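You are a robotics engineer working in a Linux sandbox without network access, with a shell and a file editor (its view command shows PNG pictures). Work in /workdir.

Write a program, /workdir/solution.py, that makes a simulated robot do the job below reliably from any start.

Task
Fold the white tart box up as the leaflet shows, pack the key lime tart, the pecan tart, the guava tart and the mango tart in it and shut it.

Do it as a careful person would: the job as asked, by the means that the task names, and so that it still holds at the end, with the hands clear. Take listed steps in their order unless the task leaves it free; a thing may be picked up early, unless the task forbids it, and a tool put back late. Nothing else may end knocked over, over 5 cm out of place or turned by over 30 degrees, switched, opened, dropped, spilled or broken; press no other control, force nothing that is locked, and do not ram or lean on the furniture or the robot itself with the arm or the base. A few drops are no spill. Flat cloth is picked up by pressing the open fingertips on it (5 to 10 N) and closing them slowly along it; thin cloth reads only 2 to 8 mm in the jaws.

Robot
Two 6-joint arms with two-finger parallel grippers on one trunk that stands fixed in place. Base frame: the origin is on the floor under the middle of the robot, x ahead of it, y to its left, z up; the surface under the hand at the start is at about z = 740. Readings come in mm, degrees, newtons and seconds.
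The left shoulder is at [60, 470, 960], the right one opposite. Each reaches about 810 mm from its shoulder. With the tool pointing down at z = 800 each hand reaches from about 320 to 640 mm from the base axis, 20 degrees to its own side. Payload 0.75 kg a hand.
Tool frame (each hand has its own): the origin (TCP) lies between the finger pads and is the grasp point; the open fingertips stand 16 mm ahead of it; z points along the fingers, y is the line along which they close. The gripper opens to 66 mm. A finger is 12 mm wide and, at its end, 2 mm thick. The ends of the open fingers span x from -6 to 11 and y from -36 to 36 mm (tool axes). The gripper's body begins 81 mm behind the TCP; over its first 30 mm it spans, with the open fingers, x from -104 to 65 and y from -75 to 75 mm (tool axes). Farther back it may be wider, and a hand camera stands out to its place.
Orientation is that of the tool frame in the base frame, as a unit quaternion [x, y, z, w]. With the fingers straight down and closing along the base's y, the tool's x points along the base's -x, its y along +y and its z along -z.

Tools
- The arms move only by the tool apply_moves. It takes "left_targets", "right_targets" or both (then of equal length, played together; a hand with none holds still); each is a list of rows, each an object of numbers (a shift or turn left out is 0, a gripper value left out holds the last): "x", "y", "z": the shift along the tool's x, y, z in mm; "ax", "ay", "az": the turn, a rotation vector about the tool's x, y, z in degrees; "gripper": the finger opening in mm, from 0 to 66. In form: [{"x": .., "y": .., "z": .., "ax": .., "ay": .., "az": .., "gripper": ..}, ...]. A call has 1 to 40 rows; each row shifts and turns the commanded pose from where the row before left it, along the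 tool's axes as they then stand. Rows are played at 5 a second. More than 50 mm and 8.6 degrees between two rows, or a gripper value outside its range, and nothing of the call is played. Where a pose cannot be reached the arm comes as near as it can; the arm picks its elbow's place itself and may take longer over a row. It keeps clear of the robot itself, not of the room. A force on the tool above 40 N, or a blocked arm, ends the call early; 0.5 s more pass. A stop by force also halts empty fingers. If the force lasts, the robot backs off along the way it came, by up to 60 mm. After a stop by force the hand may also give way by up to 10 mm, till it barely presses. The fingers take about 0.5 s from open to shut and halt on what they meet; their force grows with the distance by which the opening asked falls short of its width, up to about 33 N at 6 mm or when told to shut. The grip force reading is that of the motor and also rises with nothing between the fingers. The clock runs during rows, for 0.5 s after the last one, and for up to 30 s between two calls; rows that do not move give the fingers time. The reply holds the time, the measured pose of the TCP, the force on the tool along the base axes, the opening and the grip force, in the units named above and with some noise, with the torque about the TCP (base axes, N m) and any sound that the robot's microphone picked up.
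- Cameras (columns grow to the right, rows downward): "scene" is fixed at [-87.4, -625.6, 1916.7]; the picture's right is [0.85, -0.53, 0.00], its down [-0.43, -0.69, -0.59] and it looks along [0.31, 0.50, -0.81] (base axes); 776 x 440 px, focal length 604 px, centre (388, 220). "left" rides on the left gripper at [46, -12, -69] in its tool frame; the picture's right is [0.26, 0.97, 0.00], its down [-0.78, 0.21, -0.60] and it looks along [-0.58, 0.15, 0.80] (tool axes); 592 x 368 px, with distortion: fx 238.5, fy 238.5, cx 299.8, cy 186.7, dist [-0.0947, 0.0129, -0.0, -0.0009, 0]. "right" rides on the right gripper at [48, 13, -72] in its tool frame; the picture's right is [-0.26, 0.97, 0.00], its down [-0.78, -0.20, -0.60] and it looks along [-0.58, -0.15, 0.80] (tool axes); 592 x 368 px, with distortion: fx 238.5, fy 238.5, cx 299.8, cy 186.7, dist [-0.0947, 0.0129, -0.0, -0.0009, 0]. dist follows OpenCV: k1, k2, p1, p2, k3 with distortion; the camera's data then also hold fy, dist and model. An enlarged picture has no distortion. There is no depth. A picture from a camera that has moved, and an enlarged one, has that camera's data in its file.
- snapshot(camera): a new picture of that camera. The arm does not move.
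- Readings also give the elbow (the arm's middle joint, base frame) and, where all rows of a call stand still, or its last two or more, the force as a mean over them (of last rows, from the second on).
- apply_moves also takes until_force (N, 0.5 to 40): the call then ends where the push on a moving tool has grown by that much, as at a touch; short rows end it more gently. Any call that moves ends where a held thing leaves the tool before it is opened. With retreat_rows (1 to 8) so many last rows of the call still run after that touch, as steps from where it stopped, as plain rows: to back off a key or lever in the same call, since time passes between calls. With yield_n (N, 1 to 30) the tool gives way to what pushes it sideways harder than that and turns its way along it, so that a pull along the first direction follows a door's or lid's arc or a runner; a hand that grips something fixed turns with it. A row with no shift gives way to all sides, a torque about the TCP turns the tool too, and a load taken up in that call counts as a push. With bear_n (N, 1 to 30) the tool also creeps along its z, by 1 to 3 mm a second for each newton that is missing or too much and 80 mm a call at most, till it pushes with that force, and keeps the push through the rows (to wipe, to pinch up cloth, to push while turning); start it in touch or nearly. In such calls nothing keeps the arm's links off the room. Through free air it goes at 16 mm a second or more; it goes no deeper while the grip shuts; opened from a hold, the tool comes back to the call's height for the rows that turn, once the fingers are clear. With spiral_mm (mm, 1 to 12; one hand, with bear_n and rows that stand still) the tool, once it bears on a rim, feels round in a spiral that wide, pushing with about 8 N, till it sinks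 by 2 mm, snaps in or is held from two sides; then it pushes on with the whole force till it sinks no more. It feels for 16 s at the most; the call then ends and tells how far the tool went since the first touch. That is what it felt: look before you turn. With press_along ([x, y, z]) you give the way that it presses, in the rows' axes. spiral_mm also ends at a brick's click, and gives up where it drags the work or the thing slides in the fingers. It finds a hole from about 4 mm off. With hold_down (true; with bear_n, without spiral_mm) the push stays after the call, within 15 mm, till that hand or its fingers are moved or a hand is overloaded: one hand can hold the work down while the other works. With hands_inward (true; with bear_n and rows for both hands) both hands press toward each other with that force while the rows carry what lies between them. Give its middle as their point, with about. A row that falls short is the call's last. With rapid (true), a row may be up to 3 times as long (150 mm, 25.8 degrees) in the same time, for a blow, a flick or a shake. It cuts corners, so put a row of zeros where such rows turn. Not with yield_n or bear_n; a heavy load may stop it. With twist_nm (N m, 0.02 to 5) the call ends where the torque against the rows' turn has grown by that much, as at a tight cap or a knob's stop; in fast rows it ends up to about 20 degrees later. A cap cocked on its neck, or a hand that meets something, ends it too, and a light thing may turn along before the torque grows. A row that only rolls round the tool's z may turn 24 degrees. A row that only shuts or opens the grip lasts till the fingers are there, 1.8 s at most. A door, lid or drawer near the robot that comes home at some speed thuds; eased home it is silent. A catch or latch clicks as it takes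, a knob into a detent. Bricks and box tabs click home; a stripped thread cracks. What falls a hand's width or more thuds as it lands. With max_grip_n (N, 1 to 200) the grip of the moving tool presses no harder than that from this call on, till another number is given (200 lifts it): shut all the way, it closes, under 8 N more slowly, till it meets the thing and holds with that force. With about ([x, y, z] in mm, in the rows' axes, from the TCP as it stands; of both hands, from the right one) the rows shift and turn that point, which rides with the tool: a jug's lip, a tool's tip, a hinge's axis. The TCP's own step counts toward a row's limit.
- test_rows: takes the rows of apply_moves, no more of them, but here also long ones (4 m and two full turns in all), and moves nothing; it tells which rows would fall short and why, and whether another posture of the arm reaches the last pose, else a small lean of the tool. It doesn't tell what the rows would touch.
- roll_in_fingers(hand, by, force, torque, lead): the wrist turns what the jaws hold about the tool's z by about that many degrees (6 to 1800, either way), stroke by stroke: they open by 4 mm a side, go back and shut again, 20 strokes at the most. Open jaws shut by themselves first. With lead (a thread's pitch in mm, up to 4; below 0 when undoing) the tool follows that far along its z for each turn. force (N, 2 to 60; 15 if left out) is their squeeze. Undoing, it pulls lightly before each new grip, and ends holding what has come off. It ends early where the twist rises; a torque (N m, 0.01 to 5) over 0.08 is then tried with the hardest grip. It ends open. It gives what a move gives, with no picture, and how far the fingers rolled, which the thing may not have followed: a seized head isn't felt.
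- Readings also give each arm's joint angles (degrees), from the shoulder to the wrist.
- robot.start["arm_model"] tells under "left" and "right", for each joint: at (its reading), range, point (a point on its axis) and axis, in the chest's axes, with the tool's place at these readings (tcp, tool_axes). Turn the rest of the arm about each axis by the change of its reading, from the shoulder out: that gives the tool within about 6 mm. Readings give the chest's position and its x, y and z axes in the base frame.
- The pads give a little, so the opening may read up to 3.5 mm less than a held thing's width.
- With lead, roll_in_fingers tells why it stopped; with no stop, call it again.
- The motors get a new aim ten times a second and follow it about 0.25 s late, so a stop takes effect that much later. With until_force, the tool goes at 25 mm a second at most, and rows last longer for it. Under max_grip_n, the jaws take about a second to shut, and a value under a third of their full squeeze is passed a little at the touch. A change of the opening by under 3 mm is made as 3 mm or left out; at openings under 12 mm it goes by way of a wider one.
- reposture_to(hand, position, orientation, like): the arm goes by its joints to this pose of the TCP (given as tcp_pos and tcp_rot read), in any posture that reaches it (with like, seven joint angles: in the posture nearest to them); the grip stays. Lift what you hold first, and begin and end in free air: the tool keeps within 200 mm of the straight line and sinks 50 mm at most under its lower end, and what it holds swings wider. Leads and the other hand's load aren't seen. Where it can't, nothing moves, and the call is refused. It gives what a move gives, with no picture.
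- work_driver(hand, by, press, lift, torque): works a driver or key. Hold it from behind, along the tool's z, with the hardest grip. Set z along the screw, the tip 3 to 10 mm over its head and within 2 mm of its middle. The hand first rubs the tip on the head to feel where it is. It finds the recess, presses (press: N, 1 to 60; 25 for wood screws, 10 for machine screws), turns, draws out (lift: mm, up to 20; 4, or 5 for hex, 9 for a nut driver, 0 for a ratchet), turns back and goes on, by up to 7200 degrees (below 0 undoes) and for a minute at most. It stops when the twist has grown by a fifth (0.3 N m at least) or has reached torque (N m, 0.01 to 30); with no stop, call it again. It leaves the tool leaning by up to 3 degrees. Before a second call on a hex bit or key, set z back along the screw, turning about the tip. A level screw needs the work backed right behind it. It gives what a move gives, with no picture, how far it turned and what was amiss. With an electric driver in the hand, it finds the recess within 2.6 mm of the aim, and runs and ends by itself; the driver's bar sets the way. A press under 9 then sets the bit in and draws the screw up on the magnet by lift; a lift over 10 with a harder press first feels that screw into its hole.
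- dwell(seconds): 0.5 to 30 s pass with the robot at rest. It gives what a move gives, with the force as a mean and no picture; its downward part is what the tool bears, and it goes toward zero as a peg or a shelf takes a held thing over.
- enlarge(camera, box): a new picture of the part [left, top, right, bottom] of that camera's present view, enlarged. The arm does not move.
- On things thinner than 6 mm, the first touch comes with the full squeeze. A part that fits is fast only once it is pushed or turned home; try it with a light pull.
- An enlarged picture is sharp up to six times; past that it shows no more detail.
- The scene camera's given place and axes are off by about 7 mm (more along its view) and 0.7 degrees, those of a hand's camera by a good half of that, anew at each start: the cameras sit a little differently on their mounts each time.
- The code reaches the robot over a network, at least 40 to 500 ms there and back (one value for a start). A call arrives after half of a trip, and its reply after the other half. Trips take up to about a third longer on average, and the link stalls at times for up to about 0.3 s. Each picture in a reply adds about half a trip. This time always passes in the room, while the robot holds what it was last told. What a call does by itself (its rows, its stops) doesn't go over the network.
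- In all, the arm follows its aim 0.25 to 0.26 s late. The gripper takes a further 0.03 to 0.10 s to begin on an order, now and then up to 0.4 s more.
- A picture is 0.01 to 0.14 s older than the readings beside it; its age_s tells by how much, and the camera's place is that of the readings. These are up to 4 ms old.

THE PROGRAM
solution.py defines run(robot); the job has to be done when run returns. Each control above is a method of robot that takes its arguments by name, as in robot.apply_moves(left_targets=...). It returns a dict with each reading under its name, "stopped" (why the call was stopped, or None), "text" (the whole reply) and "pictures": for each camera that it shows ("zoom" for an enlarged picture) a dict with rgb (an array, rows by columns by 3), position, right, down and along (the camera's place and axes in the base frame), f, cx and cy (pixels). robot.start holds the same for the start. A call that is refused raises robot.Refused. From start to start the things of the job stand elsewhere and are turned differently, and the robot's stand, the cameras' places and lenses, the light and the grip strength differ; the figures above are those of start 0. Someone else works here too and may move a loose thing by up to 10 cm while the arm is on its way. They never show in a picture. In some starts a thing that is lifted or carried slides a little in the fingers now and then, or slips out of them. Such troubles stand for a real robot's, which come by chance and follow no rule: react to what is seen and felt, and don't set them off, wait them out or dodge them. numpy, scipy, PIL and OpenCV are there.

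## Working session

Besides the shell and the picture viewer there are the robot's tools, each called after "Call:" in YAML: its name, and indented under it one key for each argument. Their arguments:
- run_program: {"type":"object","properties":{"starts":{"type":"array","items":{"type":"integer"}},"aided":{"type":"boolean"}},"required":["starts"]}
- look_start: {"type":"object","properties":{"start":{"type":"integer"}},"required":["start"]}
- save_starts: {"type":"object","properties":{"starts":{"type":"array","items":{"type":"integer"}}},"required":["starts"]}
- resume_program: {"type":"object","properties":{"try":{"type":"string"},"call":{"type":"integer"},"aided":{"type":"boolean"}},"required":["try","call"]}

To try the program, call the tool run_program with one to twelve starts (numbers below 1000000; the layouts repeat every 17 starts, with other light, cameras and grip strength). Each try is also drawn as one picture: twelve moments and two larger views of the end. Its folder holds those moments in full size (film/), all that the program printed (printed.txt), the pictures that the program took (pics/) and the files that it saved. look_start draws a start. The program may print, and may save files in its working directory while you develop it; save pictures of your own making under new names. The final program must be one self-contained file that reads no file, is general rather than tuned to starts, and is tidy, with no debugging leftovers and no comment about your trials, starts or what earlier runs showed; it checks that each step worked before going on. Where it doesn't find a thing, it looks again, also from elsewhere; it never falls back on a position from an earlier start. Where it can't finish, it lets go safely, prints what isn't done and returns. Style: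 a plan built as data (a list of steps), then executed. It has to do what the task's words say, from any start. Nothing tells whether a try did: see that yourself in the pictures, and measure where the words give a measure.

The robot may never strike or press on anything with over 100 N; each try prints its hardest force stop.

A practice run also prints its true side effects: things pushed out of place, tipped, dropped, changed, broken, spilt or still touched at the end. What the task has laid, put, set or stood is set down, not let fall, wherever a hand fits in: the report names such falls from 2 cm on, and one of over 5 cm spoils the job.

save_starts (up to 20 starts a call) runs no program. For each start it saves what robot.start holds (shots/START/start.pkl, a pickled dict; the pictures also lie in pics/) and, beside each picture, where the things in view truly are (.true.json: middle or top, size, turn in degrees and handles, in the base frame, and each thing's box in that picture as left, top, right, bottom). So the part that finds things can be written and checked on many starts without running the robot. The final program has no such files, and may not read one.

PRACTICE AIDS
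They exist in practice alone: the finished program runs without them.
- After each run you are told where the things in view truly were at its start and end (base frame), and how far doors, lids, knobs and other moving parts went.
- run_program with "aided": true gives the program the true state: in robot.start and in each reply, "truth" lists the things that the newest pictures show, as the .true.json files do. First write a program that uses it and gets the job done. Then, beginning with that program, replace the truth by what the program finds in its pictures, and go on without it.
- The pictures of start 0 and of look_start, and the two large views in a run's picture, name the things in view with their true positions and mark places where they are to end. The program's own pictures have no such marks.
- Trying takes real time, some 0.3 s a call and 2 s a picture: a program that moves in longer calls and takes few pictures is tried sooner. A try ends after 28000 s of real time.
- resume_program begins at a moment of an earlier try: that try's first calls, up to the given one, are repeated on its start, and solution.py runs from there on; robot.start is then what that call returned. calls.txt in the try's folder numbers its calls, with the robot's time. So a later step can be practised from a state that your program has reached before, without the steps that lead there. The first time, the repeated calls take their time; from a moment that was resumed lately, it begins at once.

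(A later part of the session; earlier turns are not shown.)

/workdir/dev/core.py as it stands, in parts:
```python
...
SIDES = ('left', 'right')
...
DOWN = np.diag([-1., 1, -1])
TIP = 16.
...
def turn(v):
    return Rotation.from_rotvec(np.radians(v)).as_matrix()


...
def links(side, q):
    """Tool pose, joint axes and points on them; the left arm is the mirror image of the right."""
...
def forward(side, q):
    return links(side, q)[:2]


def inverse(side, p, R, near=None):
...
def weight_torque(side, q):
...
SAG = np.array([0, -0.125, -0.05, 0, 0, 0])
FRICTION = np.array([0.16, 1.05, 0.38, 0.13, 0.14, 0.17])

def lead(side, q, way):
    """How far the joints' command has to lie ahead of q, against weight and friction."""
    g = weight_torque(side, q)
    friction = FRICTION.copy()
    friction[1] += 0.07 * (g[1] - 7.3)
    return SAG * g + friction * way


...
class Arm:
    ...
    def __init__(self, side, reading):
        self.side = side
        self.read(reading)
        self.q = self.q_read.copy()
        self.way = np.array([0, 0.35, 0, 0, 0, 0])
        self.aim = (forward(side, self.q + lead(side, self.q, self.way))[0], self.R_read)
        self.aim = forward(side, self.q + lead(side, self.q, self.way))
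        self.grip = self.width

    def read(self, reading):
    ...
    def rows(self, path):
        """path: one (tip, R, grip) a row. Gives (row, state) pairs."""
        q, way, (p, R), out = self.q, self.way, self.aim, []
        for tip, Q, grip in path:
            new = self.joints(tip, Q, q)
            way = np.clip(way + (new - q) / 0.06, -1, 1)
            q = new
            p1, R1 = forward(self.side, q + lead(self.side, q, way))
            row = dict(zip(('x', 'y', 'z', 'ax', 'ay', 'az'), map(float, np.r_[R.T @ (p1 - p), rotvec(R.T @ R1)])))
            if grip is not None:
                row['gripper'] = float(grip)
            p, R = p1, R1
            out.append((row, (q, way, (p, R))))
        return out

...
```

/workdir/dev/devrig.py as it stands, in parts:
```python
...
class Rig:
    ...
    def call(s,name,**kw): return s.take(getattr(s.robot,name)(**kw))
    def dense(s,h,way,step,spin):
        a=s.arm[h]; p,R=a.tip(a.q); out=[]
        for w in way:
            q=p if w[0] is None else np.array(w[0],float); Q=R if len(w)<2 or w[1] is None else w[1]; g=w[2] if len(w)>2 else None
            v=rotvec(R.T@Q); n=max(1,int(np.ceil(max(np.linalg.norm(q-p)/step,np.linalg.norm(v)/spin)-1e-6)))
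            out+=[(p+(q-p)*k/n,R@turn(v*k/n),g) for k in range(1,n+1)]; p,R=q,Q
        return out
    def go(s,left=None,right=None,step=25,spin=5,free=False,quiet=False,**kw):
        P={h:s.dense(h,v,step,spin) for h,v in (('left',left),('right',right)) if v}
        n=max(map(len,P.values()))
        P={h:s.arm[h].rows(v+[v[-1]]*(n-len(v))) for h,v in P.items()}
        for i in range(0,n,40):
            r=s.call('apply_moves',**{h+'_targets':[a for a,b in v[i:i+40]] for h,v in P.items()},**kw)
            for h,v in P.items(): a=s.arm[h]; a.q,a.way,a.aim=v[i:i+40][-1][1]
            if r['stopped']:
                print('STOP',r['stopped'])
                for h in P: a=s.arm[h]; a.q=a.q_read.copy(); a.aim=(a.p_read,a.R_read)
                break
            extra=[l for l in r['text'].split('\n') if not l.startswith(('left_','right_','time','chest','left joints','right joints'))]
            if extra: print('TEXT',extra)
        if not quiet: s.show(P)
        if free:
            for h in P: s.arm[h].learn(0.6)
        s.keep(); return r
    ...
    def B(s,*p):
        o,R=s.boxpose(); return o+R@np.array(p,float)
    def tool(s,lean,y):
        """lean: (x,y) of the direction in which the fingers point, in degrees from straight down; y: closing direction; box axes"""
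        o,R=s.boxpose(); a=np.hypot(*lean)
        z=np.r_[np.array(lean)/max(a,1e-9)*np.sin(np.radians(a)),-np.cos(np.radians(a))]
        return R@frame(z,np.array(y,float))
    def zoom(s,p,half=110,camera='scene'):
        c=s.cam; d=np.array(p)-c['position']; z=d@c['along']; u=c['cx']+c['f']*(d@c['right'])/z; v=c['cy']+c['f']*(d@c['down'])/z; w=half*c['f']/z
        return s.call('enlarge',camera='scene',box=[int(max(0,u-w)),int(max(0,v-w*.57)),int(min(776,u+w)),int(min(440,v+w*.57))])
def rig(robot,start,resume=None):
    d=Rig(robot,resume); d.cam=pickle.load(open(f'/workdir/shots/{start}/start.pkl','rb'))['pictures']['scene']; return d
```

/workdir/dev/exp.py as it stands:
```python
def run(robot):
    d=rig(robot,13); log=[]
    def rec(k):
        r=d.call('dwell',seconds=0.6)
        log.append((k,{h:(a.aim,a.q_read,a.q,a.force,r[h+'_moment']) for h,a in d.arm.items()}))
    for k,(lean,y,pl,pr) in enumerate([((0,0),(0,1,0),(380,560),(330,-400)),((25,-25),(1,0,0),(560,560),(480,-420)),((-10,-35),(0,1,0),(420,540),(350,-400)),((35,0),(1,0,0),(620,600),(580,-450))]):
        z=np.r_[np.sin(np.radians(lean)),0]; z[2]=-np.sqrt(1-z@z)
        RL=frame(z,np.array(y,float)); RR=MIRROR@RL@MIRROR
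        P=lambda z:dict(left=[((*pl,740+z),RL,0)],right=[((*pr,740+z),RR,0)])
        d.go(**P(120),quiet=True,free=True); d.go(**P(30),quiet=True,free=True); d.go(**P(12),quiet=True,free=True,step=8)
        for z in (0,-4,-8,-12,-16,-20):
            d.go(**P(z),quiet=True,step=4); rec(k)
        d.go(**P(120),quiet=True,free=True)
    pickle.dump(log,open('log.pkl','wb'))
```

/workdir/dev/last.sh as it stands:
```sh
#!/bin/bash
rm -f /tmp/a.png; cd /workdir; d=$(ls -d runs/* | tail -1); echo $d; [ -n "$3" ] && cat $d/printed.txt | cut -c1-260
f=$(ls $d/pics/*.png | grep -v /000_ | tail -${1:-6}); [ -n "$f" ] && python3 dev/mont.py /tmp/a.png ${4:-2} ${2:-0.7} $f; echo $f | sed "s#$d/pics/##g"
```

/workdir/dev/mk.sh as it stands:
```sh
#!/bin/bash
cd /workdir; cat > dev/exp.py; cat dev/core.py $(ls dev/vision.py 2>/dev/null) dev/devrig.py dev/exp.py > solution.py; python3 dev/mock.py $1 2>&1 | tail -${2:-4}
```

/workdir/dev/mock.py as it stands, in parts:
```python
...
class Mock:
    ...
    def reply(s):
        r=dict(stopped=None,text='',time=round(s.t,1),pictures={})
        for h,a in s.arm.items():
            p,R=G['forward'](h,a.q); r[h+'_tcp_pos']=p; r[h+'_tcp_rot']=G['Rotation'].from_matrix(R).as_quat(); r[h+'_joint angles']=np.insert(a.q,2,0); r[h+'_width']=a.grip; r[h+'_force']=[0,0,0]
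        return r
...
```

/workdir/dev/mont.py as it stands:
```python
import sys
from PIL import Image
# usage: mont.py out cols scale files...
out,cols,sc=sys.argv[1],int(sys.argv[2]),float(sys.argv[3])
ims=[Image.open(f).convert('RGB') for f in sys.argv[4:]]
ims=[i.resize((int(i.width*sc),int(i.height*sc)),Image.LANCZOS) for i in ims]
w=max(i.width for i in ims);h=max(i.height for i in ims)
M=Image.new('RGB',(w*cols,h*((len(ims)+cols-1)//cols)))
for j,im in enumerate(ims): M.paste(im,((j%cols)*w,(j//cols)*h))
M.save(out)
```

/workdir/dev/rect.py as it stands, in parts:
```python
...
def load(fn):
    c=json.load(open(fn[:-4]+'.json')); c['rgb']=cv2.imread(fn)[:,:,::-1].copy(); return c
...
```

Call:
run_program:
  starts: [13]

```text
start 13: the program crashed; ended at 36 s after 19 calls; force stops 3, the hardest at 54 N; side effects: none; picture: runs/008_start13/film.png
truly, at the start (base frame, mm): white tart box middle [410.0, 72.0, 741.0], turned -7.0 degrees; key lime tart middle [544.0, -239.0, 754.0], turned 113.0 degrees; white tart box inside top [410.0, 74.0, 743.0], turned -7.0 degrees; pecan tart middle [511.0, -164.0, 754.0], turned 138.0 degrees; guava tart middle [469.0, -272.0, 754.0], turned 163.0 degrees; mango tart middle [436.0, -196.0, 754.0], turned -172.0 degrees; small baking tin middle [490.0, -218.0, 744.0], turned 113.0 degrees; white tart box left side middle [292.0, 87.0, 741.0], turned to 0.0 degrees (shut 90.0, open 0.0); white tart box left front ear middle [279.0, -20.0, 741.0], turned to -0.0 degrees (shut 90.0, open 0.0); white tart box left back ear middle [306.0, 194.0, 741.0], turned to 0.0 degrees (shut 90.0, open 0.0); white tart box inner wall middle [389.0, -94.0, 741.0], turned to -0.0 degrees (shut 90.0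, open 0.0); white tart box front wall middle [396.0, -35.0, 741.0], turned to -0.0 degrees (shut 90.0, open 0.0); white tart box wall top middle [392.0, -65.0, 741.0], turned to -0.0 degrees (shut 90.0, open 0.0); white tart box back wall middle [423.0, 180.0, 741.0], turned to -0.0 degrees (shut 90.0, open 0.0); white tart box left lid wing middle [330.0, 299.0, 741.0], turned to 0.0 degrees (shut 90.0, open 0.0); white tart box right front ear middle [513.0, -49.0, 741.0], turned to -0.0 degrees (shut 90.0, open 0.0)
truly, at the end (base frame, mm): white tart box middle [410.0, 72.0, 741.0], turned -7.0 degrees; key lime tart middle [544.0, -239.0, 754.0], turned 113.0 degrees; white tart box inside top [410.0, 74.0, 743.0], turned -7.0 degrees; pecan tart middle [511.0, -164.0, 754.0], turned 138.0 degrees; guava tart middle [469.0, -272.0, 754.0], turned 163.0 degrees; mango tart middle [436.0, -196.0, 754.0], turned -172.0 degrees; small baking tin middle [490.0, -218.0, 744.0], turned 113.0 degrees; white tart box lid flap middle [448.0, 379.0, 741.0], turned to 0.0 degrees (shut 90.0, open 0.0); white tart box right lid wing middle [543.0, 272.0, 741.0], turned to 0.0 degrees (shut 90.0, open 0.0); white tart box lid middle [436.0, 282.0, 741.0], turned to 0.0 degrees (shut 90.0, open 0.0); white tart box inner wall middle [389.0, -94.0, 741.0], turned to -0.0 degrees (shut 90.0, open 0.0); white tart box left lid wing middle [330.0, 299.0, 741.0], turned to 0.0 degrees (shut 90.0, open 0.0); white tart box wall top middle [392.0, -65.0, 741.0], turned to -0.0 degrees (shut 90.0, open 0.0); white tart box right front ear middle [513.0, -49.0, 741.0], turned to -0.0 degrees (shut 90.0, open 0.0); white tart box front wall middle [396.0, -35.0, 741.0], turned to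 -0.0 degrees (shut 90.0, open 0.0); white tart box right back ear middle [540.0, 164.0, 741.0], turned to 0.0 degrees (shut 90.0, open 0.0)
truly, parts that move: white tart box left side turns from 90 (shut) to 0 (open) degrees: 0 at the start, 0 to 0 on the way, 0 at the end; white tart box left front ear turns from 90 (shut) to 0 (open) degrees: -0 at the start, -0 to -0 on the way, -0 at the end; white tart box left back ear turns from 90 (shut) to 0 (open) degrees: 0 at the start, 0 to 0 on the way, 0 at the end; white tart box inner wall turns from 90 (shut) to 0 (open) degrees: -0 at the start, -0 to -0 on the way, -0 at the end; white tart box front wall turns from 90 (shut) to 0 (open) degrees: -0 at the start, -0 to -0 on the way, -0 at the end; white tart box wall top turns from 90 (shut) to 0 (open) degrees: -0 at the start, -0 to -0 on the way, -0 at the end; white tart box back wall turns from 90 (shut) to 0 (open) degrees: -0 at the start, -0 to -0 on the way, -0 at the end; white tart box left lid wing turns from 90 (shut) to 0 (open) degrees: 0 at the start, 0 to 0 on the way, 0 at the end
STOP stopped in row 1 (right hand): the force on the tool passed its limit at 46 N (the readings are from after the stop); the commanded pose is now the measured one
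STOP stopped in row 5 (right hand): the force on the tool passed its limit at 54 N (the readings are from after the stop); the commanded pose is now the measured one
STOP stopped in row 5 (right hand): the force on the tool passed its limit at 53 N (the readings are from after the stop); the commanded pose is now the measured one
TEXT ['stops so far: 3, the hardest at 54 N']
TEXT ['stops so far: 3, the hardest at 54 N']
TEXT ['stops so far: 3, the hardest at 54 N']
TEXT ['stops so far: 3, the hardest at 54 N']
Traceback (most recent call last):
  File "solution.py", line 247, in run
    d.go(**P(z),quiet=True,step=4); rec(k)
    ~~~~^^^^^^^^^^^^^^^^^^^^^^^^^^
  File "solution.py", line 195, in go
    P={h:s.arm[h].rows(v+[v[-1]]*(n-len(v))) for h,v in P.items()}
         ~~~~~~~~~~~~~^^^^^^^^^^^^^^^^^^^^^^
  File "solution.py", line 146, in rows
    new = self.joints(tip, Q, q)
  File "solution.py", line 139, in joints
    raise Unreachable(f'{self.side} hand cannot reach {np.round(tip)} {q}')
<run_path>.Unreachable: right hand cannot reach [ 480. -420.  744.] [  -7.1   30.4  124.4   88.8   28.2 -173.3]
```

```bash
cd /workdir; python3 - <<'E'
import sys,pickle,glob; sys.path.insert(0,'dev')
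from core import *
np.set_printoptions(precision=2,suppress=True,linewidth=170)
log=pickle.load(open(sorted(glob.glob('runs/*'))[-1]+'/log.pkl','rb'))
for h in SIDES:
  for k in range(4):
    L=[l[h] for kk,l in log if kk==k]
    E=np.array([inverse(h,*l[0],l[1])-l[1] for l in L]); F=np.array([l[3] for l in L]); M=np.array([l[4] for l in L]); Q=np.array([l[1] for l in L])
    P=np.array([forward(h,q)[0]+16*forward(h,q)[1][:,2] for q in Q])
    t=np.arange(len(L))[2:]; sl=lambda A:np.polyfit(t,A[2:],1)[0]
    p,R,ax,pts=links(h,Q[-1]); J=np.cross(ax,p-pts)/1000
    tau=J@sl(F)+ax@sl(M); Jt=np.cross(ax,p+16*R[:,2]-pts)/1000
    print(h,k,'de',sl(E),'dF',sl(F),'dM',sl(M),'dP',sl(P),'z',P[1:,2]-740,'\n    tau',tau,'tauz',Jt[:,2]*sl(F)[2],'K',-tau/np.radians(sl(E)))
E
```

```text
Traceback (most recent call last):
  File "<stdin>", line 4, in <module>
FileNotFoundError: [Errno 2] No such file or directory: 'runs/008_start13/log.pkl'
```

```bash
cd /workdir; cat runs/008_start13/calls.txt | tr '\n' ';'; python3 dev/mont.py /tmp/a.png 3 0.6 $(ls runs/008_start13/film/* | sed -n '3p;5p;7p;9p;11p;12p'); python3 - <<'E'
import sys,pickle; sys.path.insert(0,'dev')
from core import *
np.set_printoptions(precision=1,suppress=True,linewidth=170)
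S=pickle.load(open('runs/008_start13/states.pkl','rb'))
print()
for k,v in S.items():
    a=pickle.loads(v)[0]
    print(k,*[(a[h]['p_read']+16*a[h]['R_read'][:,2],a[h]['force']) for h in SIDES], a['right']['q_read'])
E
```

```text
1 5.1 s apply_moves;2 6.8 s apply_moves;3 8.4 s apply_moves;4 9.9 s apply_moves;5 11.5 s dwell;6 12.6 s apply_moves;7 14.0 s dwell;8 15.1 s apply_moves;9 16.6 s dwell;10 17.9 s apply_moves;11 19.4 s dwell;12 21.2 s apply_moves;13 22.7 s dwell;14 24.7 s apply_moves;15 26.2 s dwell;16 28.1 s apply_moves;17 32.8 s apply_moves;18 34.5 s apply_moves;19 35.9 s apply_moves;
0 (array([ 281.6,   68.5, 1028.7]), array([0.1, 0.9, 0.2])) (array([ 407.2, -311.7,  984.6]), array([ 0.1,  0. , -0.3])) [24.6  5.5 94.6 -0.1 80.5 24.4]
1 (array([376.2, 557.8, 858.6]), array([-6.8, -2.2, -0.2])) (array([ 330.1, -400.7,  861.4]), array([ 5.4,  1.2, -1.4])) [ 14.3  -3.1 131.4   0.2  51.9  14.4]
2 (array([381. , 561.2, 770.4]), array([2.1, 0.8, 3.7])) (array([ 332.1, -400.2,  770.4]), array([1.4, 1.2, 2.5])) [ 14.3  12.1 135.9   0.2  31.8  14.4]
3 (array([379.9, 560.4, 751.1]), array([2.9, 1.4, 3.3])) (array([ 329.7, -399.9,  751.3]), array([ 1.6, -0.5,  3.1])) [ 14.5  15.6 136.6   0.2  27.6  14.5]
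4 (array([379.7, 559.8, 740.6]), array([2.1, 0.3, 3.2])) (array([ 329.2, -399.9,  740.4]), array([1.6, 0.1, 3.3])) [ 14.5  17.9 136.7   0.3  25.4  14.4]
5 (array([379.7, 559.8, 740.3]), array([ 1. , -0.1,  7.9])) (array([ 329.2, -399.9,  740.3]), array([ 0.1, -1.3, 10.2])) [ 14.5  17.9 136.8   0.2  25.2  14.4]
6 (array([379.9, 559.8, 740.1]), array([-5.5, -1.5, 17.5])) (array([ 329.6, -399.8,  740.1]), array([-4.5, -3.2, 21.5])) [ 14.6  17.9 136.8   0.1  25.1  14.4]
7 (array([379.9, 560. , 739.6]), array([-6.1, -1.2, 18.8])) (array([ 329.6, -399.8,  740.1]), array([-4.7, -3.8, 22.7])) [ 14.6  17.9 136.8   0.1  25.1  14.4]
8 (array([380.1, 560.2, 739.4]), array([-12.5,  -2.5,  27.3])) (array([ 329.8, -399.8,  739.9]), array([-11.9,  -4. ,  32.2])) [ 14.6  18.  136.7   0.1  25.1  14.4]
9 (array([380.2, 560.2, 739.4]), array([-14.7,  -2.7,  27.9])) (array([ 329.8, -400.2,  739.6]), array([-12.8,  -4.5,  34. ])) [ 14.5  18.  136.8   0.1  25.   14.4]
10 (array([379.8, 560.1, 739.8]), array([-2.7, -1.4, 10.6])) (array([ 329.8, -399. ,  740.4]), array([-0.7,  1.1,  2. ])) [ 14.8  17.9 136.5  -0.3  25.4  15.1]
11 (array([379.7, 560.1, 739.9]), array([-0.2, -0.1,  8. ])) (array([ 329.8, -399.3,  740.4]), array([0.2, 1.1, 4.2])) [ 14.5  17.9 136.6   0.5  25.3  14. ]
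12 (array([380. , 560.1, 739.8]), array([-2.7,  0.2, 11.5])) (array([ 330. , -399.3,  740.2]), array([-1.7, -1. ,  9.6])) [ 14.4  18.  136.5   0.8  25.4  13.6]
13 (array([379.9, 560. , 739.9]), array([-3.8, -1.2,  7.2])) (array([ 329.9, -399.4,  740.3]), array([-3. ,  0.1,  8.2])) [ 14.4  18.  136.6   0.8  25.4  13.6]
14 (array([380.1, 560.1, 739.7]), array([-1.8, -0.9, 11. ])) (array([ 330. , -399.2,  740.2]), array([-3.1, -0.3, 11.2])) [ 14.5  18.  136.6   0.5  25.3  14. ]
15 (array([379.9, 560.1, 739.9]), array([-2.5, -1.6,  7.5])) (array([ 329.9, -399.3,  740.3]), array([-3.4, -0.7,  9.2])) [ 14.5  17.9 136.6   0.5  25.3  14. ]
16 (array([380. , 559.5, 861.6]), array([-0.7, -0.2, -5. ])) (array([ 330.3, -399.9,  861. ]), array([ 0.2,  0.2, -4.6])) [ 14.4  -3.5 131.9   0.2  51.   13.9]
17 (array([559.9, 560.9, 861.5]), array([-6.9, -3.5,  0. ])) (array([ 479.7, -421.6,  859.8]), array([-5.9,  1.4,  1.1])) [  -7.2   11.   123.4   55.9   34.3 -135. ]
18 (array([561.8, 559.5, 772.8]), array([-2.9, -2. ,  2.2])) (array([ 483.8, -421.2,  772.8]), array([ 0.8, -0.7,  1.7])) [  -7.3   25.6  124.5   81.    28.6 -164.5]
19 (array([562.1, 561.3, 753.1]), array([-2.4, -1. ,  2.2])) (array([ 480.6, -420.4,  752.2]), array([-3.6, -0.1,  3.1])) [  -7.2   29.   124.4   85.9   28.2 -170. ]
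```

View /tmp/a.png

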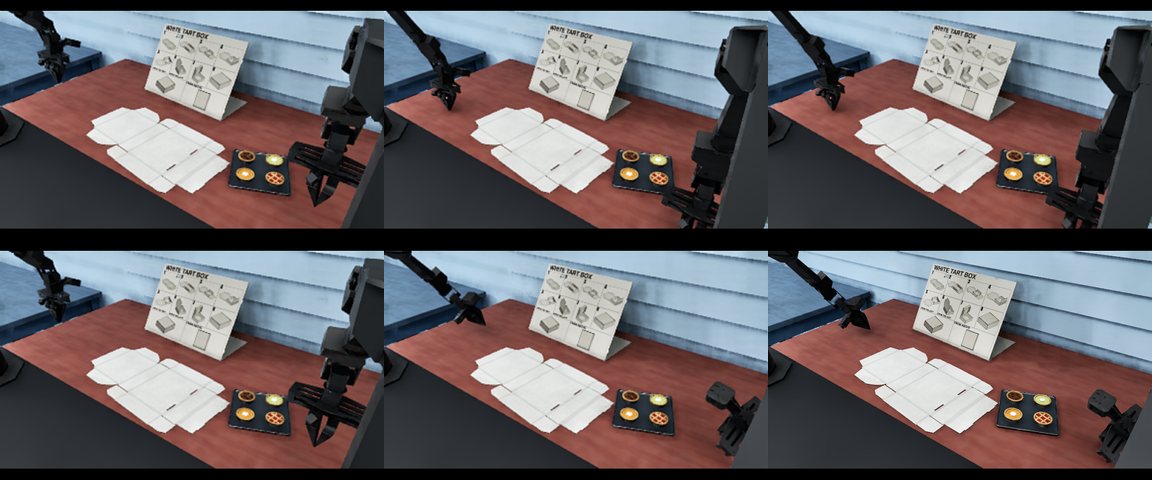

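```bash
cd /workdir; python3 - <<'E'
import sys,pickle,glob; sys.path.insert(0,'dev')
from core import *
np.set_printoptions(precision=2,suppress=True,linewidth=170)
for run,h,ks in (('008','left',(5,7,9)),('008','right',(5,7,9)),('007','left',(6,7,8,9))):
    S=pickle.load(open(glob.glob(f'runs/{run}_*/states.pkl')[0],'rb'))
    L=[pickle.loads(S[k])[0][h] for k in ks]
    E=np.array([inverse(h,*l['aim'],l['q_read'])-l['q_read'] for l in L]); F=np.array([l['force'] for l in L]); Q=np.array([l['q_read'] for l in L])
    t=np.arange(len(L)); sl=lambda A:np.polyfit(t,A,1)[0]
    p,R,ax,pts=links(h,Q[-1]); J=np.cross(ax,p-pts)/1000
    print(h,'de',sl(E),'dq',sl(Q),'dF',sl(F),'\n   tau',J@sl(F),'K',-(J@sl(F))/np.radians(sl(E)))
E
```

```text
left de [-0.01  0.62 -0.15  0.07 -0.53 -0.07] dq [ 0.01  0.08 -0.01 -0.07 -0.14  0.07] dF [-7.85 -1.31  9.99] 
   tau [-0.29 -1.7   2.03 -0.09  1.58  0.  ] K [-1554.63   158.38   762.89    71.67   169.15     0.  ]
right de [ 0.03  0.76 -0.18  0.03 -0.68  0.  ] dq [-0.03  0.07 -0.   -0.03 -0.13 -0.  ] dF [-6.44 -1.59 11.95] 
   tau [ 0.02 -1.97  1.59  0.01  1.31 -0.  ] K [-38.78 149.24 512.17 -10.71 110.46   0.  ]
left de [ 0.03  0.33  0.01 -0.03 -0.14  0.08] dq [-0.01  0.23 -0.36  0.24 -0.03 -0.24] dF [-1.63  1.73  3.16] 
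   tau [-0.04 -1.11  0.09 -0.    0.3  -0.  ] K [  90.2   193.07 -832.8    -2.82  118.98    0.  ]
```

```bash
cd /workdir; python3 - <<'E'
s=open('dev/core.py').read()
s=s.replace('''def lead(side, q, way):
    """How far the joints' command has to lie ahead of q, against weight and friction."""
    g = weight_torque(side, q)
    friction = FRICTION.copy()
    friction[1] += 0.07 * (g[1] - 7.3)
    return SAG * g + friction * way
''','''STIFFNESS = np.array([120, 180, 400, 60, 130, 30.])


def lead(side, q, way, push=None):
    """How far the joints' command has to lie ahead of q, against weight and friction and to push with a force."""
    g = weight_torque(side, q)
    friction = FRICTION.copy()
    friction[1] += 0.07 * (g[1] - 7.3)
    ahead = SAG * g + friction * way
    if push is not None:
        p, R, axes, points = links(side, q)
        ahead += np.degrees(np.cross(axes, p + TIP * R[:, 2] - points) @ push / 1000 / STIFFNESS)
    return ahead
''')
s=s.replace("for tip, Q, grip in path:","for tip, Q, grip, push in path:").replace("q + lead(self.side, q, way))\n            row","q + lead(self.side, q, way, push))\n            row")
s=s.replace("        self.aim = (forward(side, self.q + lead(side, self.q, self.way))[0], self.R_read)\n","")
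open('dev/core.py','w').write(s)
s=open('dev/devrig.py').read()
s=s.replace("g=w[2] if len(w)>2 else None","g=w[2] if len(w)>2 else None; f=np.array(w[3],float) if len(w)>3 and w[3] is not None else None")
s=s.replace("R@turn(v*k/n),g)","R@turn(v*k/n),g,f)")
s=s.replace("'right joints'))]","'right joints','stops so'))]")
s+='''
def at(p,R,off,g=None,f=None): return (np.array(p,float)-R@np.array(off,float),R,g,f)
'''
open('dev/devrig.py','w').write(s)
E
sed -i "s/r\[h+'_force'\]=\[0,0,0\]/r[h+'_force']=[0,0,0]; r[h+'_moment']=[0,0,0]/" dev/mock.py
dev/mk.sh <<'E'
def run(robot):
    d=rig(robot,13); B=d.B
    RL=d.tool((5,-25),(0,1,0)); RR=d.tool((15,20),(-1,0,0)); c=(6,33,0)
    d.go(left=[(B(0,60,150),RL,0),(B(10,50,30),RL,0)],right=[(B(-60,-100,200),RR,66),at(B(-154,-45,40),RR,c)],free=True,quiet=True)
    d.go(left=[(B(10,50,12),RL,0)],right=[at(B(-154,-45,12),RR,c)],free=True,step=10)
    d.go(left=[(B(10,50,4),RL,0),(None,None,0,(0,0,-8))],right=[at(B(-154,-45,0),RR,c),at(B(-154,-45,0),RR,c,None,(0,0,-2))],step=4)
    d.call('snapshot',camera='right')
    d.go(right=[at(B(-144,-45,0),RR,c,None,(0,0,-1)),at(B(-143,-45,0),RR,c,None,(3,0,0))],step=3)
    d.call('snapshot',camera='right')
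    for a in (5,10,20,30,45,60):
        r=51; d.go(right=[at(B(-91.5-r*np.cos(np.radians(a)),-45,r*np.sin(np.radians(a))),RR,c,None,(3,0,0))],step=3)
        if a in(10,30,60): d.call('snapshot',camera='right')
    d.zoom(B(-60,0,30),150)
E
```

```text
mock ok 19 s
```

Call:
run_program:
  starts: [13]
  aided: true

```text
start 13: the program ran to its end; ended at 24 s after 16 calls; force stops 0; side effects: tart box is still touched; picture: runs/009_start13/film.png
truly, at the start (base frame, mm): white tart box middle [410.0, 72.0, 741.0], turned -7.0 degrees; key lime tart middle [544.0, -239.0, 754.0], turned 113.0 degrees; white tart box inside top [410.0, 74.0, 743.0], turned -7.0 degrees; pecan tart middle [511.0, -164.0, 754.0], turned 138.0 degrees; guava tart middle [469.0, -272.0, 754.0], turned 163.0 degrees; mango tart middle [436.0, -196.0, 754.0], turned -172.0 degrees; small baking tin middle [490.0, -218.0, 744.0], turned 113.0 degrees; white tart box left side middle [292.0, 87.0, 741.0], turned to 0.0 degrees (shut 90.0, open 0.0); white tart box left front ear middle [279.0, -20.0, 741.0], turned to -0.0 degrees (shut 90.0, open 0.0); white tart box left back ear middle [306.0, 194.0, 741.0], turned to 0.0 degrees (shut 90.0, open 0.0); white tart box inner wall middle [389.0, -94.0, 741.0], turned to -0.0 degrees (shut 90.0, open 0.0); white tart box front wall middle [396.0, -35.0, 741.0], turned to -0.0 degrees (shut 90.0, open 0.0); white tart box wall top middle [392.0, -65.0, 741.0], turned to -0.0 degrees (shut 90.0, open 0.0); white tart box back wall middle [423.0, 180.0, 741.0], turned to -0.0 degrees (shut 90.0, open 0.0); white tart box left lid wing middle [330.0, 299.0, 741.0], turned to 0.0 degrees (shut 90.0, open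 0.0); white tart box right front ear middle [513.0, -49.0, 741.0], turned to -0.0 degrees (shut 90.0, open 0.0)
truly, at the end (base frame, mm): white tart box middle [416.0, 71.0, 741.0], turned -4.0 degrees; white tart box inside top [416.0, 73.0, 743.0], turned -4.0 degrees; pecan tart middle [512.0, -165.0, 754.0], turned 138.0 degrees; mango tart middle [437.0, -197.0, 754.0], turned -172.0 degrees; white tart box back wall middle [424.0, 179.0, 741.0], turned to 0.0 degrees (shut 90.0, open 0.0); white tart box left side middle [298.0, 79.0, 741.0], turned to 0.0 degrees (shut 90.0, open 0.0); white tart box left front ear middle [291.0, -28.0, 742.0], turned to 0.0 degrees (shut 90.0, open 0.0); white tart box front wall middle [408.0, -37.0, 742.0], turned to 0.1 degrees (shut 90.0, open 0.0); white tart box right back ear middle [542.0, 170.0, 742.0], turned to 0.0 degrees (shut 90.0, open 0.0); white tart box right side middle [534.0, 62.0, 742.0], turned to 0.0 degrees (shut 90.0, open 0.0); white tart box wall top middle [406.0, -67.0, 742.0], turned to 0.1 degrees (shut 90.0, open 0.0); white tart box left back ear middle [306.0, 187.0, 742.0], turned to 0.0 degrees (shut 90.0, open 0.0); white tart box lid middle [432.0, 282.0, 741.0], turned to -0.0 degrees (shut 90.0, open 0.0); white tart box inner wall middle [404.0, -96.0, 742.0], turned to 0.0 degrees (shut 90.0, open 0.0); white tart box right lid wing middle [539.0, 277.0, 742.0], turned to 0.0 degrees (shut 90.0, open 0.0); white tart box left lid wing middle [325.0, 293.0, 742.0], turned to 0.0 degrees (shut 90.0, open 0.0)
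truly, parts that move: white tart box left side turns from 90 (shut) to 0 (open) degrees: 0 at the start, 0 to 0 on the way, 0 at the end; white tart box left front ear turns from 90 (shut) to 0 (open) degrees: -0 at the start, -0 to -0 on the way, 0 at the end; white tart box left back ear turns from 90 (shut) to 0 (open) degrees: 0 at the start, 0 to 0 on the way, 0 at the end; white tart box inner wall turns from 90 (shut) to 0 (open) degrees: -0 at the start, -0 to -0 on the way, 0 at the end; white tart box front wall turns from 90 (shut) to 0 (open) degrees: -0 at the start, -0 to 0.1 on the way, 0.1 at the end; white tart box wall top turns from 90 (shut) to 0 (open) degrees: -0 at the start, -0 to 0.1 on the way, 0.1 at the end; white tart box back wall turns from 90 (shut) to 0 (open) degrees: -0 at the start, -0 to -0 on the way, 0 at the end; white tart box left lid wing turns from 90 (shut) to 0 (open) degrees: 0 at the start, 0 to 0 on the way, 0 at the end
#2 t=7.0 L [10.6 49.3 13.4] e=[ 0.5 -0.8  1.4] F=[-3.6  2.9  3.7] w=0.0 R [-121.4  -42.1   22.1] e=[0.7 0.1 0.1] F=[-0.2  0.8  2.1] w=65.9
       box [410.0, 72.0, 741.0] -7.0 tilt 0 
TEXT ["right hand out of reach, approached as far as the arm can: row 4 (row 4: the arm would meet the robot's body; short by 4.0 mm and 0.0 degrees)"]
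#3 t=8.8 L [ 8.9 49.5  1.9] e=[-1.1 -0.3 -2.1] F=[-5.2  6.1 14.8] w=0.0 R [-121.9  -40.5   13.3] e=[0.4 1.7 3.3] F=[-2.9 -6.4  8.7] w=65.9
       box [410.0, 72.0, 741.0] -7.0 tilt 0 
#5 t=11.2 R [-118.6  -34.6   13.2] e=[-1.7  3.3  3.2] F=[-6.7 -3.8  4.5] w=65.9
       box [414.0, 71.0, 741.0] -5.0 tilt 0 
#7 t=13.4 R [-104.5  -40.6   19.7] e=[7.6 0.5 5.3] F=[ 4.4  8.3 -4.7] w=65.9
       box [416.0, 71.0, 741.0] -4.0 tilt 0 
#8 t=14.8 R [-101.5  -44.7   23.1] e=[ 8.2 -1.3  4.3] F=[ 3.   8.7 -3.9] w=65.9
       box [416.0, 71.0, 741.0] -4.0 tilt 0 
#10 t=16.8 R [-99.1 -44.   32.9] e=[ 8.3 -0.7  5.5] F=[-0.8  0.3 -5.4] w=65.9
       box [416.0, 71.0, 741.0] -4.0 tilt 0 
#11 t=18.3 R [-95.9 -45.6  39.3] e=[ 7.6 -2.1  3.8] F=[-1.8 -1.7 -4.3] w=65.9
       box [416.0, 71.0, 741.0] -4.0 tilt 0 
#13 t=20.8 R [-88.3 -46.2  49.4] e=[ 7.  -2.8  3.4] F=[-0.6 -0.5 -4.5] w=65.9
       box [416.0, 71.0, 741.0] -4.0 tilt 0 
#14 t=22.6 R [-77.  -44.7  58.4] e=[ 7.9 -1.3  4.3] F=[-0.9 -0.4 -4.3] w=65.9
       box [416.0, 71.0, 741.0] -4.0 tilt 0
```

```bash
cd /workdir; dev/last.sh 6 0.7 "" 3
```

```text
runs/009_start13
005_right.png 008_right.png 011_right.png 015_right.png 019_right.png 020_zoom.png
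```

View /tmp/a.png

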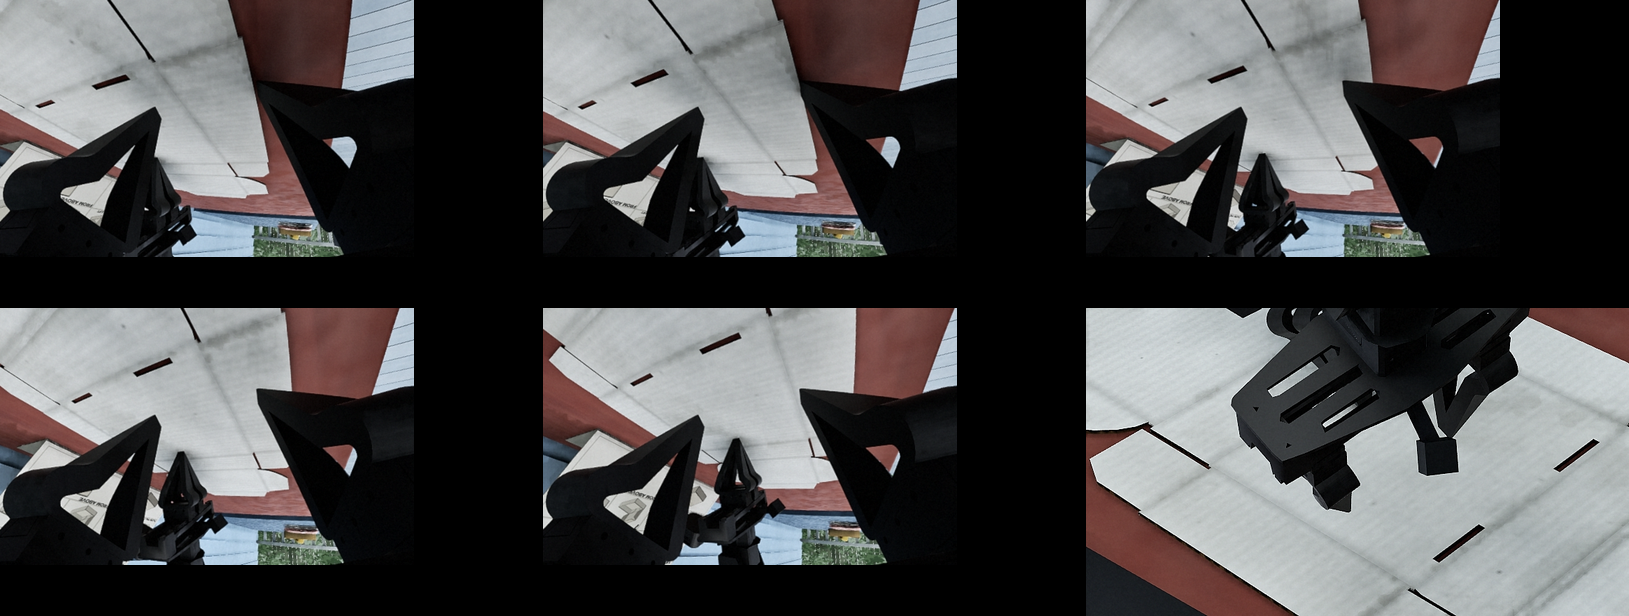

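```bash
cd /workdir; dev/mk.sh <<'E'
def run(robot):
    d=rig(robot,13); B=d.B; log=[]; rng=np.random.default_rng(3)
    park={'left':((300,400,1000),DOWN),'right':((300,-400,1000),DOWN)}
    d.go(left=[park['left']],right=[park['right']],quiet=True,free=True,step=40,spin=7)
    for h,sg in (('left',1),('right',-1)):
        a=d.arm[h]; k=0
        while k<22:
            p=B(rng.uniform(-60,80),rng.uniform(-100,200),rng.uniform(50,170))
            ln=rng.uniform(-35,35,2); yaw=np.radians(rng.uniform(-20,140))
            if np.hypot(*ln)>40: continue
            R=d.tool(ln,(sg*np.sin(yaw),np.cos(yaw),0))
            look=R@[-0.58,0,0.8]
            if look[2]>-0.72 or (p-R[:,2]*100)[0]<330: continue
            try:
                rows=a.rows(d.dense(h,[(p,R)],40,7))
                if min(r[1][0][4] for r in rows)<15: continue
            except Unreachable: continue
            k+=1
            d.go(**{h:[(p,R,[66,66,40,15][k%4])]},quiet=True,free=True,step=35,spin=6)
            r=d.call('snapshot',camera=h)
            log.append((h,dict(a.__dict__),r['pictures'].get(h),dict(d.T)))
        d.go(**{h:[park[h]]},quiet=True,free=True,step=35,spin=6)
    pickle.dump(log,open('log.pkl','wb'))
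E
```

```text
mock ok 135 s
```

Call:
run_program:
  starts: [13,6]
  aided: true

```text
start 13: the program ran to its end; ended at 167 s after 91 calls; force stops 0; side effects: none; picture: runs/010_start13/film.png
truly, at the start (base frame, mm): white tart box middle [410.0, 72.0, 741.0], turned -7.0 degrees; key lime tart middle [544.0, -239.0, 754.0], turned 113.0 degrees; white tart box inside top [410.0, 74.0, 743.0], turned -7.0 degrees; pecan tart middle [511.0, -164.0, 754.0], turned 138.0 degrees; guava tart middle [469.0, -272.0, 754.0], turned 163.0 degrees; mango tart middle [436.0, -196.0, 754.0], turned -172.0 degrees; small baking tin middle [490.0, -218.0, 744.0], turned 113.0 degrees; white tart box left side middle [292.0, 87.0, 741.0], turned to 0.0 degrees (shut 90.0, open 0.0); white tart box left front ear middle [279.0, -20.0, 741.0], turned to -0.0 degrees (shut 90.0, open 0.0); white tart box left back ear middle [306.0, 194.0, 741.0], turned to 0.0 degrees (shut 90.0, open 0.0); white tart box inner wall middle [389.0, -94.0, 741.0], turned to -0.0 degrees (shut 90.0, open 0.0); white tart box front wall middle [396.0, -35.0, 741.0], turned to -0.0 degrees (shut 90.0, open 0.0); white tart box wall top middle [392.0, -65.0, 741.0], turned to -0.0 degrees (shut 90.0, open 0.0); white tart box back wall middle [423.0, 180.0, 741.0], turned to -0.0 degrees (shut 90.0, open 0.0); white tart box left lid wing middle [330.0, 299.0, 741.0], turned to 0.0 degrees (shut 90.0, open 0.0); white tart box right front ear middle [513.0, -49.0, 741.0], turned to -0.0 degrees (shut 90.0, open 0.0)
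truly, at the end (base frame, mm): white tart box middle [410.0, 72.0, 741.0], turned -7.0 degrees; key lime tart middle [544.0, -239.0, 754.0], turned 113.0 degrees; white tart box inside top [410.0, 74.0, 743.0], turned -7.0 degrees; pecan tart middle [511.0, -164.0, 754.0], turned 138.0 degrees; guava tart middle [469.0, -272.0, 754.0], turned 163.0 degrees; mango tart middle [436.0, -196.0, 754.0], turned -172.0 degrees; white tart box left lid wing middle [330.0, 299.0, 741.0], turned to 0.0 degrees (shut 90.0, open 0.0); white tart box lid flap middle [448.0, 379.0, 741.0], turned to 0.0 degrees (shut 90.0, open 0.0); white tart box lid middle [436.0, 282.0, 741.0], turned to 0.0 degrees (shut 90.0, open 0.0); white tart box left back ear middle [306.0, 194.0, 741.0], turned to 0.0 degrees (shut 90.0, open 0.0); white tart box back wall middle [423.0, 180.0, 741.0], turned to -0.0 degrees (shut 90.0, open 0.0); small baking tin middle [490.0, -218.0, 744.0], turned 113.0 degrees; white tart box right lid wing middle [543.0, 272.0, 741.0], turned to 0.0 degrees (shut 90.0, open 0.0); white tart box left side middle [292.0, 87.0, 741.0], turned to 0.0 degrees (shut 90.0, open 0.0); white tart box inner wall middle [389.0, -94.0, 741.0], turned to -0.0 degrees (shut 90.0, open 0.0); white tart box right back ear middle [540.0, 164.0, 741.0], turned to 0.0 degrees (shut 90.0, open 0.0)
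truly, parts that move: white tart box left side turns from 90 (shut) to 0 (open) degrees: 0 at the start, 0 to 0 on the way, 0 at the end; white tart box left front ear turns from 90 (shut) to 0 (open) degrees: -0 at the start, -0 to -0 on the way, -0 at the end; white tart box left back ear turns from 90 (shut) to 0 (open) degrees: 0 at the start, 0 to 0 on the way, 0 at the end; white tart box inner wall turns from 90 (shut) to 0 (open) degrees: -0 at the start, -0 to -0 on the way, -0 at the end; white tart box front wall turns from 90 (shut) to 0 (open) degrees: -0 at the start, -0 to -0 on the way, -0 at the end; white tart box wall top turns from 90 (shut) to 0 (open) degrees: -0 at the start, -0 to -0 on the way, -0 at the end; white tart box back wall turns from 90 (shut) to 0 (open) degrees: -0 at the start, -0 to -0 on the way, -0 at the end; white tart box left lid wing turns from 90 (shut) to 0 (open) degrees: 0 at the start, 0 to 0 on the way, 0 at the end

start 6: the program ran to its end; ended at 166 s after 91 calls; force stops 0; side effects: none; picture: runs/010_start6/film.png
truly, at the start (base frame, mm): white tart box middle [417.0, 76.0, 741.0], turned 1.0 degrees; key lime tart middle [526.0, -199.0, 754.0], turned 166.0 degrees; white tart box inside top [417.0, 78.0, 743.0], turned 1.0 degrees; pecan tart middle [446.0, -179.0, 754.0], turned -169.0 degrees; guava tart middle [506.0, -278.0, 754.0], turned -144.0 degrees; mango tart middle [427.0, -259.0, 754.0], turned -119.0 degrees; white tart box left side middle [299.0, 74.0, 741.0], turned to 0.0 degrees (shut 90.0, open 0.0); white tart box left front ear middle [301.0, -34.0, 741.0], turned to -0.0 degrees (shut 90.0, open 0.0); white tart box front wall middle [419.0,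 -32.0, 741.0], turned to -0.0 degrees (shut 90.0, open 0.0); white tart box left back ear middle [297.0, 181.0, 741.0], turned to 0.0 degrees (shut 90.0, open 0.0); white tart box back wall middle [415.0, 185.0, 741.0], turned to -0.0 degrees (shut 90.0, open 0.0); white tart box wall top middle [420.0, -62.0, 741.0], turned to -0.0 degrees (shut 90.0, open 0.0); white tart box inner wall middle [421.0, -91.0, 741.0], turned to -0.0 degrees (shut 90.0, open 0.0); white tart box right side middle [535.0, 79.0, 741.0], turned to 0.0 degrees (shut 90.0, open 0.0); small baking tin middle [476.0, -229.0, 744.0], turned 166.0 degrees; white tart box right front ear middle [537.0, -29.0, 741.0], turned to -0.0 degrees (shut 90.0, open 0.0)
truly, at the end (base frame, mm): white tart box middle [417.0, 76.0, 741.0], turned 1.0 degrees; key lime tart middle [526.0, -199.0, 754.0], turned 166.0 degrees; white tart box inside top [417.0, 78.0, 743.0], turned 1.0 degrees; pecan tart middle [446.0, -179.0, 754.0], turned -169.0 degrees; guava tart middle [506.0, -278.0, 754.0], turned -144.0 degrees; mango tart middle [427.0, -259.0, 754.0], turned -119.0 degrees; white tart box left lid wing middle [305.0, 288.0, 741.0], turned to 0.0 degrees (shut 90.0, open 0.0); white tart box lid flap middle [410.0, 386.0, 741.0], turned to 0.0 degrees (shut 90.0, open 0.0); white tart box lid middle [412.0, 288.0, 741.0], turned to 0.0 degrees (shut 90.0, open 0.0); white tart box left back ear middle [297.0, 181.0, 741.0], turned to 0.0 degrees (shut 90.0, open 0.0); white tart box back wall middle [415.0, 185.0, 741.0], turned to -0.0 degrees (shut 90.0, open 0.0); small baking tin middle [476.0, -229.0, 744.0], turned 166.0 degrees; white tart box right lid wing middle [520.0, 293.0, 741.0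], turned to 0.0 degrees (shut 90.0, open 0.0); white tart box right back ear middle [533.0, 186.0, 741.0], turned to 0.0 degrees (shut 90.0, open 0.0); white tart box left side middle [299.0, 74.0, 741.0], turned to 0.0 degrees (shut 90.0, open 0.0); white tart box inner wall middle [421.0, -91.0, 741.0], turned to -0.0 degrees (shut 90.0, open 0.0)
truly, parts that move: white tart box left side turns from 90 (shut) to 0 (open) degrees: 0 at the start, 0 to 0 on the way, 0 at the end; white tart box left front ear turns from 90 (shut) to 0 (open) degrees: -0 at the start, -0 to -0 on the way, -0 at the end; white tart box front wall turns from 90 (shut) to 0 (open) degrees: -0 at the start, -0 to -0 on the way, -0 at the end; white tart box left back ear turns from 90 (shut) to 0 (open) degrees: 0 at the start, 0 to 0 on the way, 0 at the end; white tart box back wall turns from 90 (shut) to 0 (open) degrees: -0 at the start, -0 to -0 on the way, -0 at the end; white tart box wall top turns from 90 (shut) to 0 (open) degrees: -0 at the start, -0 to -0 on the way, -0 at the end; white tart box inner wall turns from 90 (shut) to 0 (open) degrees: -0 at the start, -0 to -0 on the way, -0 at the end; white tart box right side turns from 90 (shut) to 0 (open) degrees: 0 at the start, 0 to 0 on the way, 0 at the end
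```

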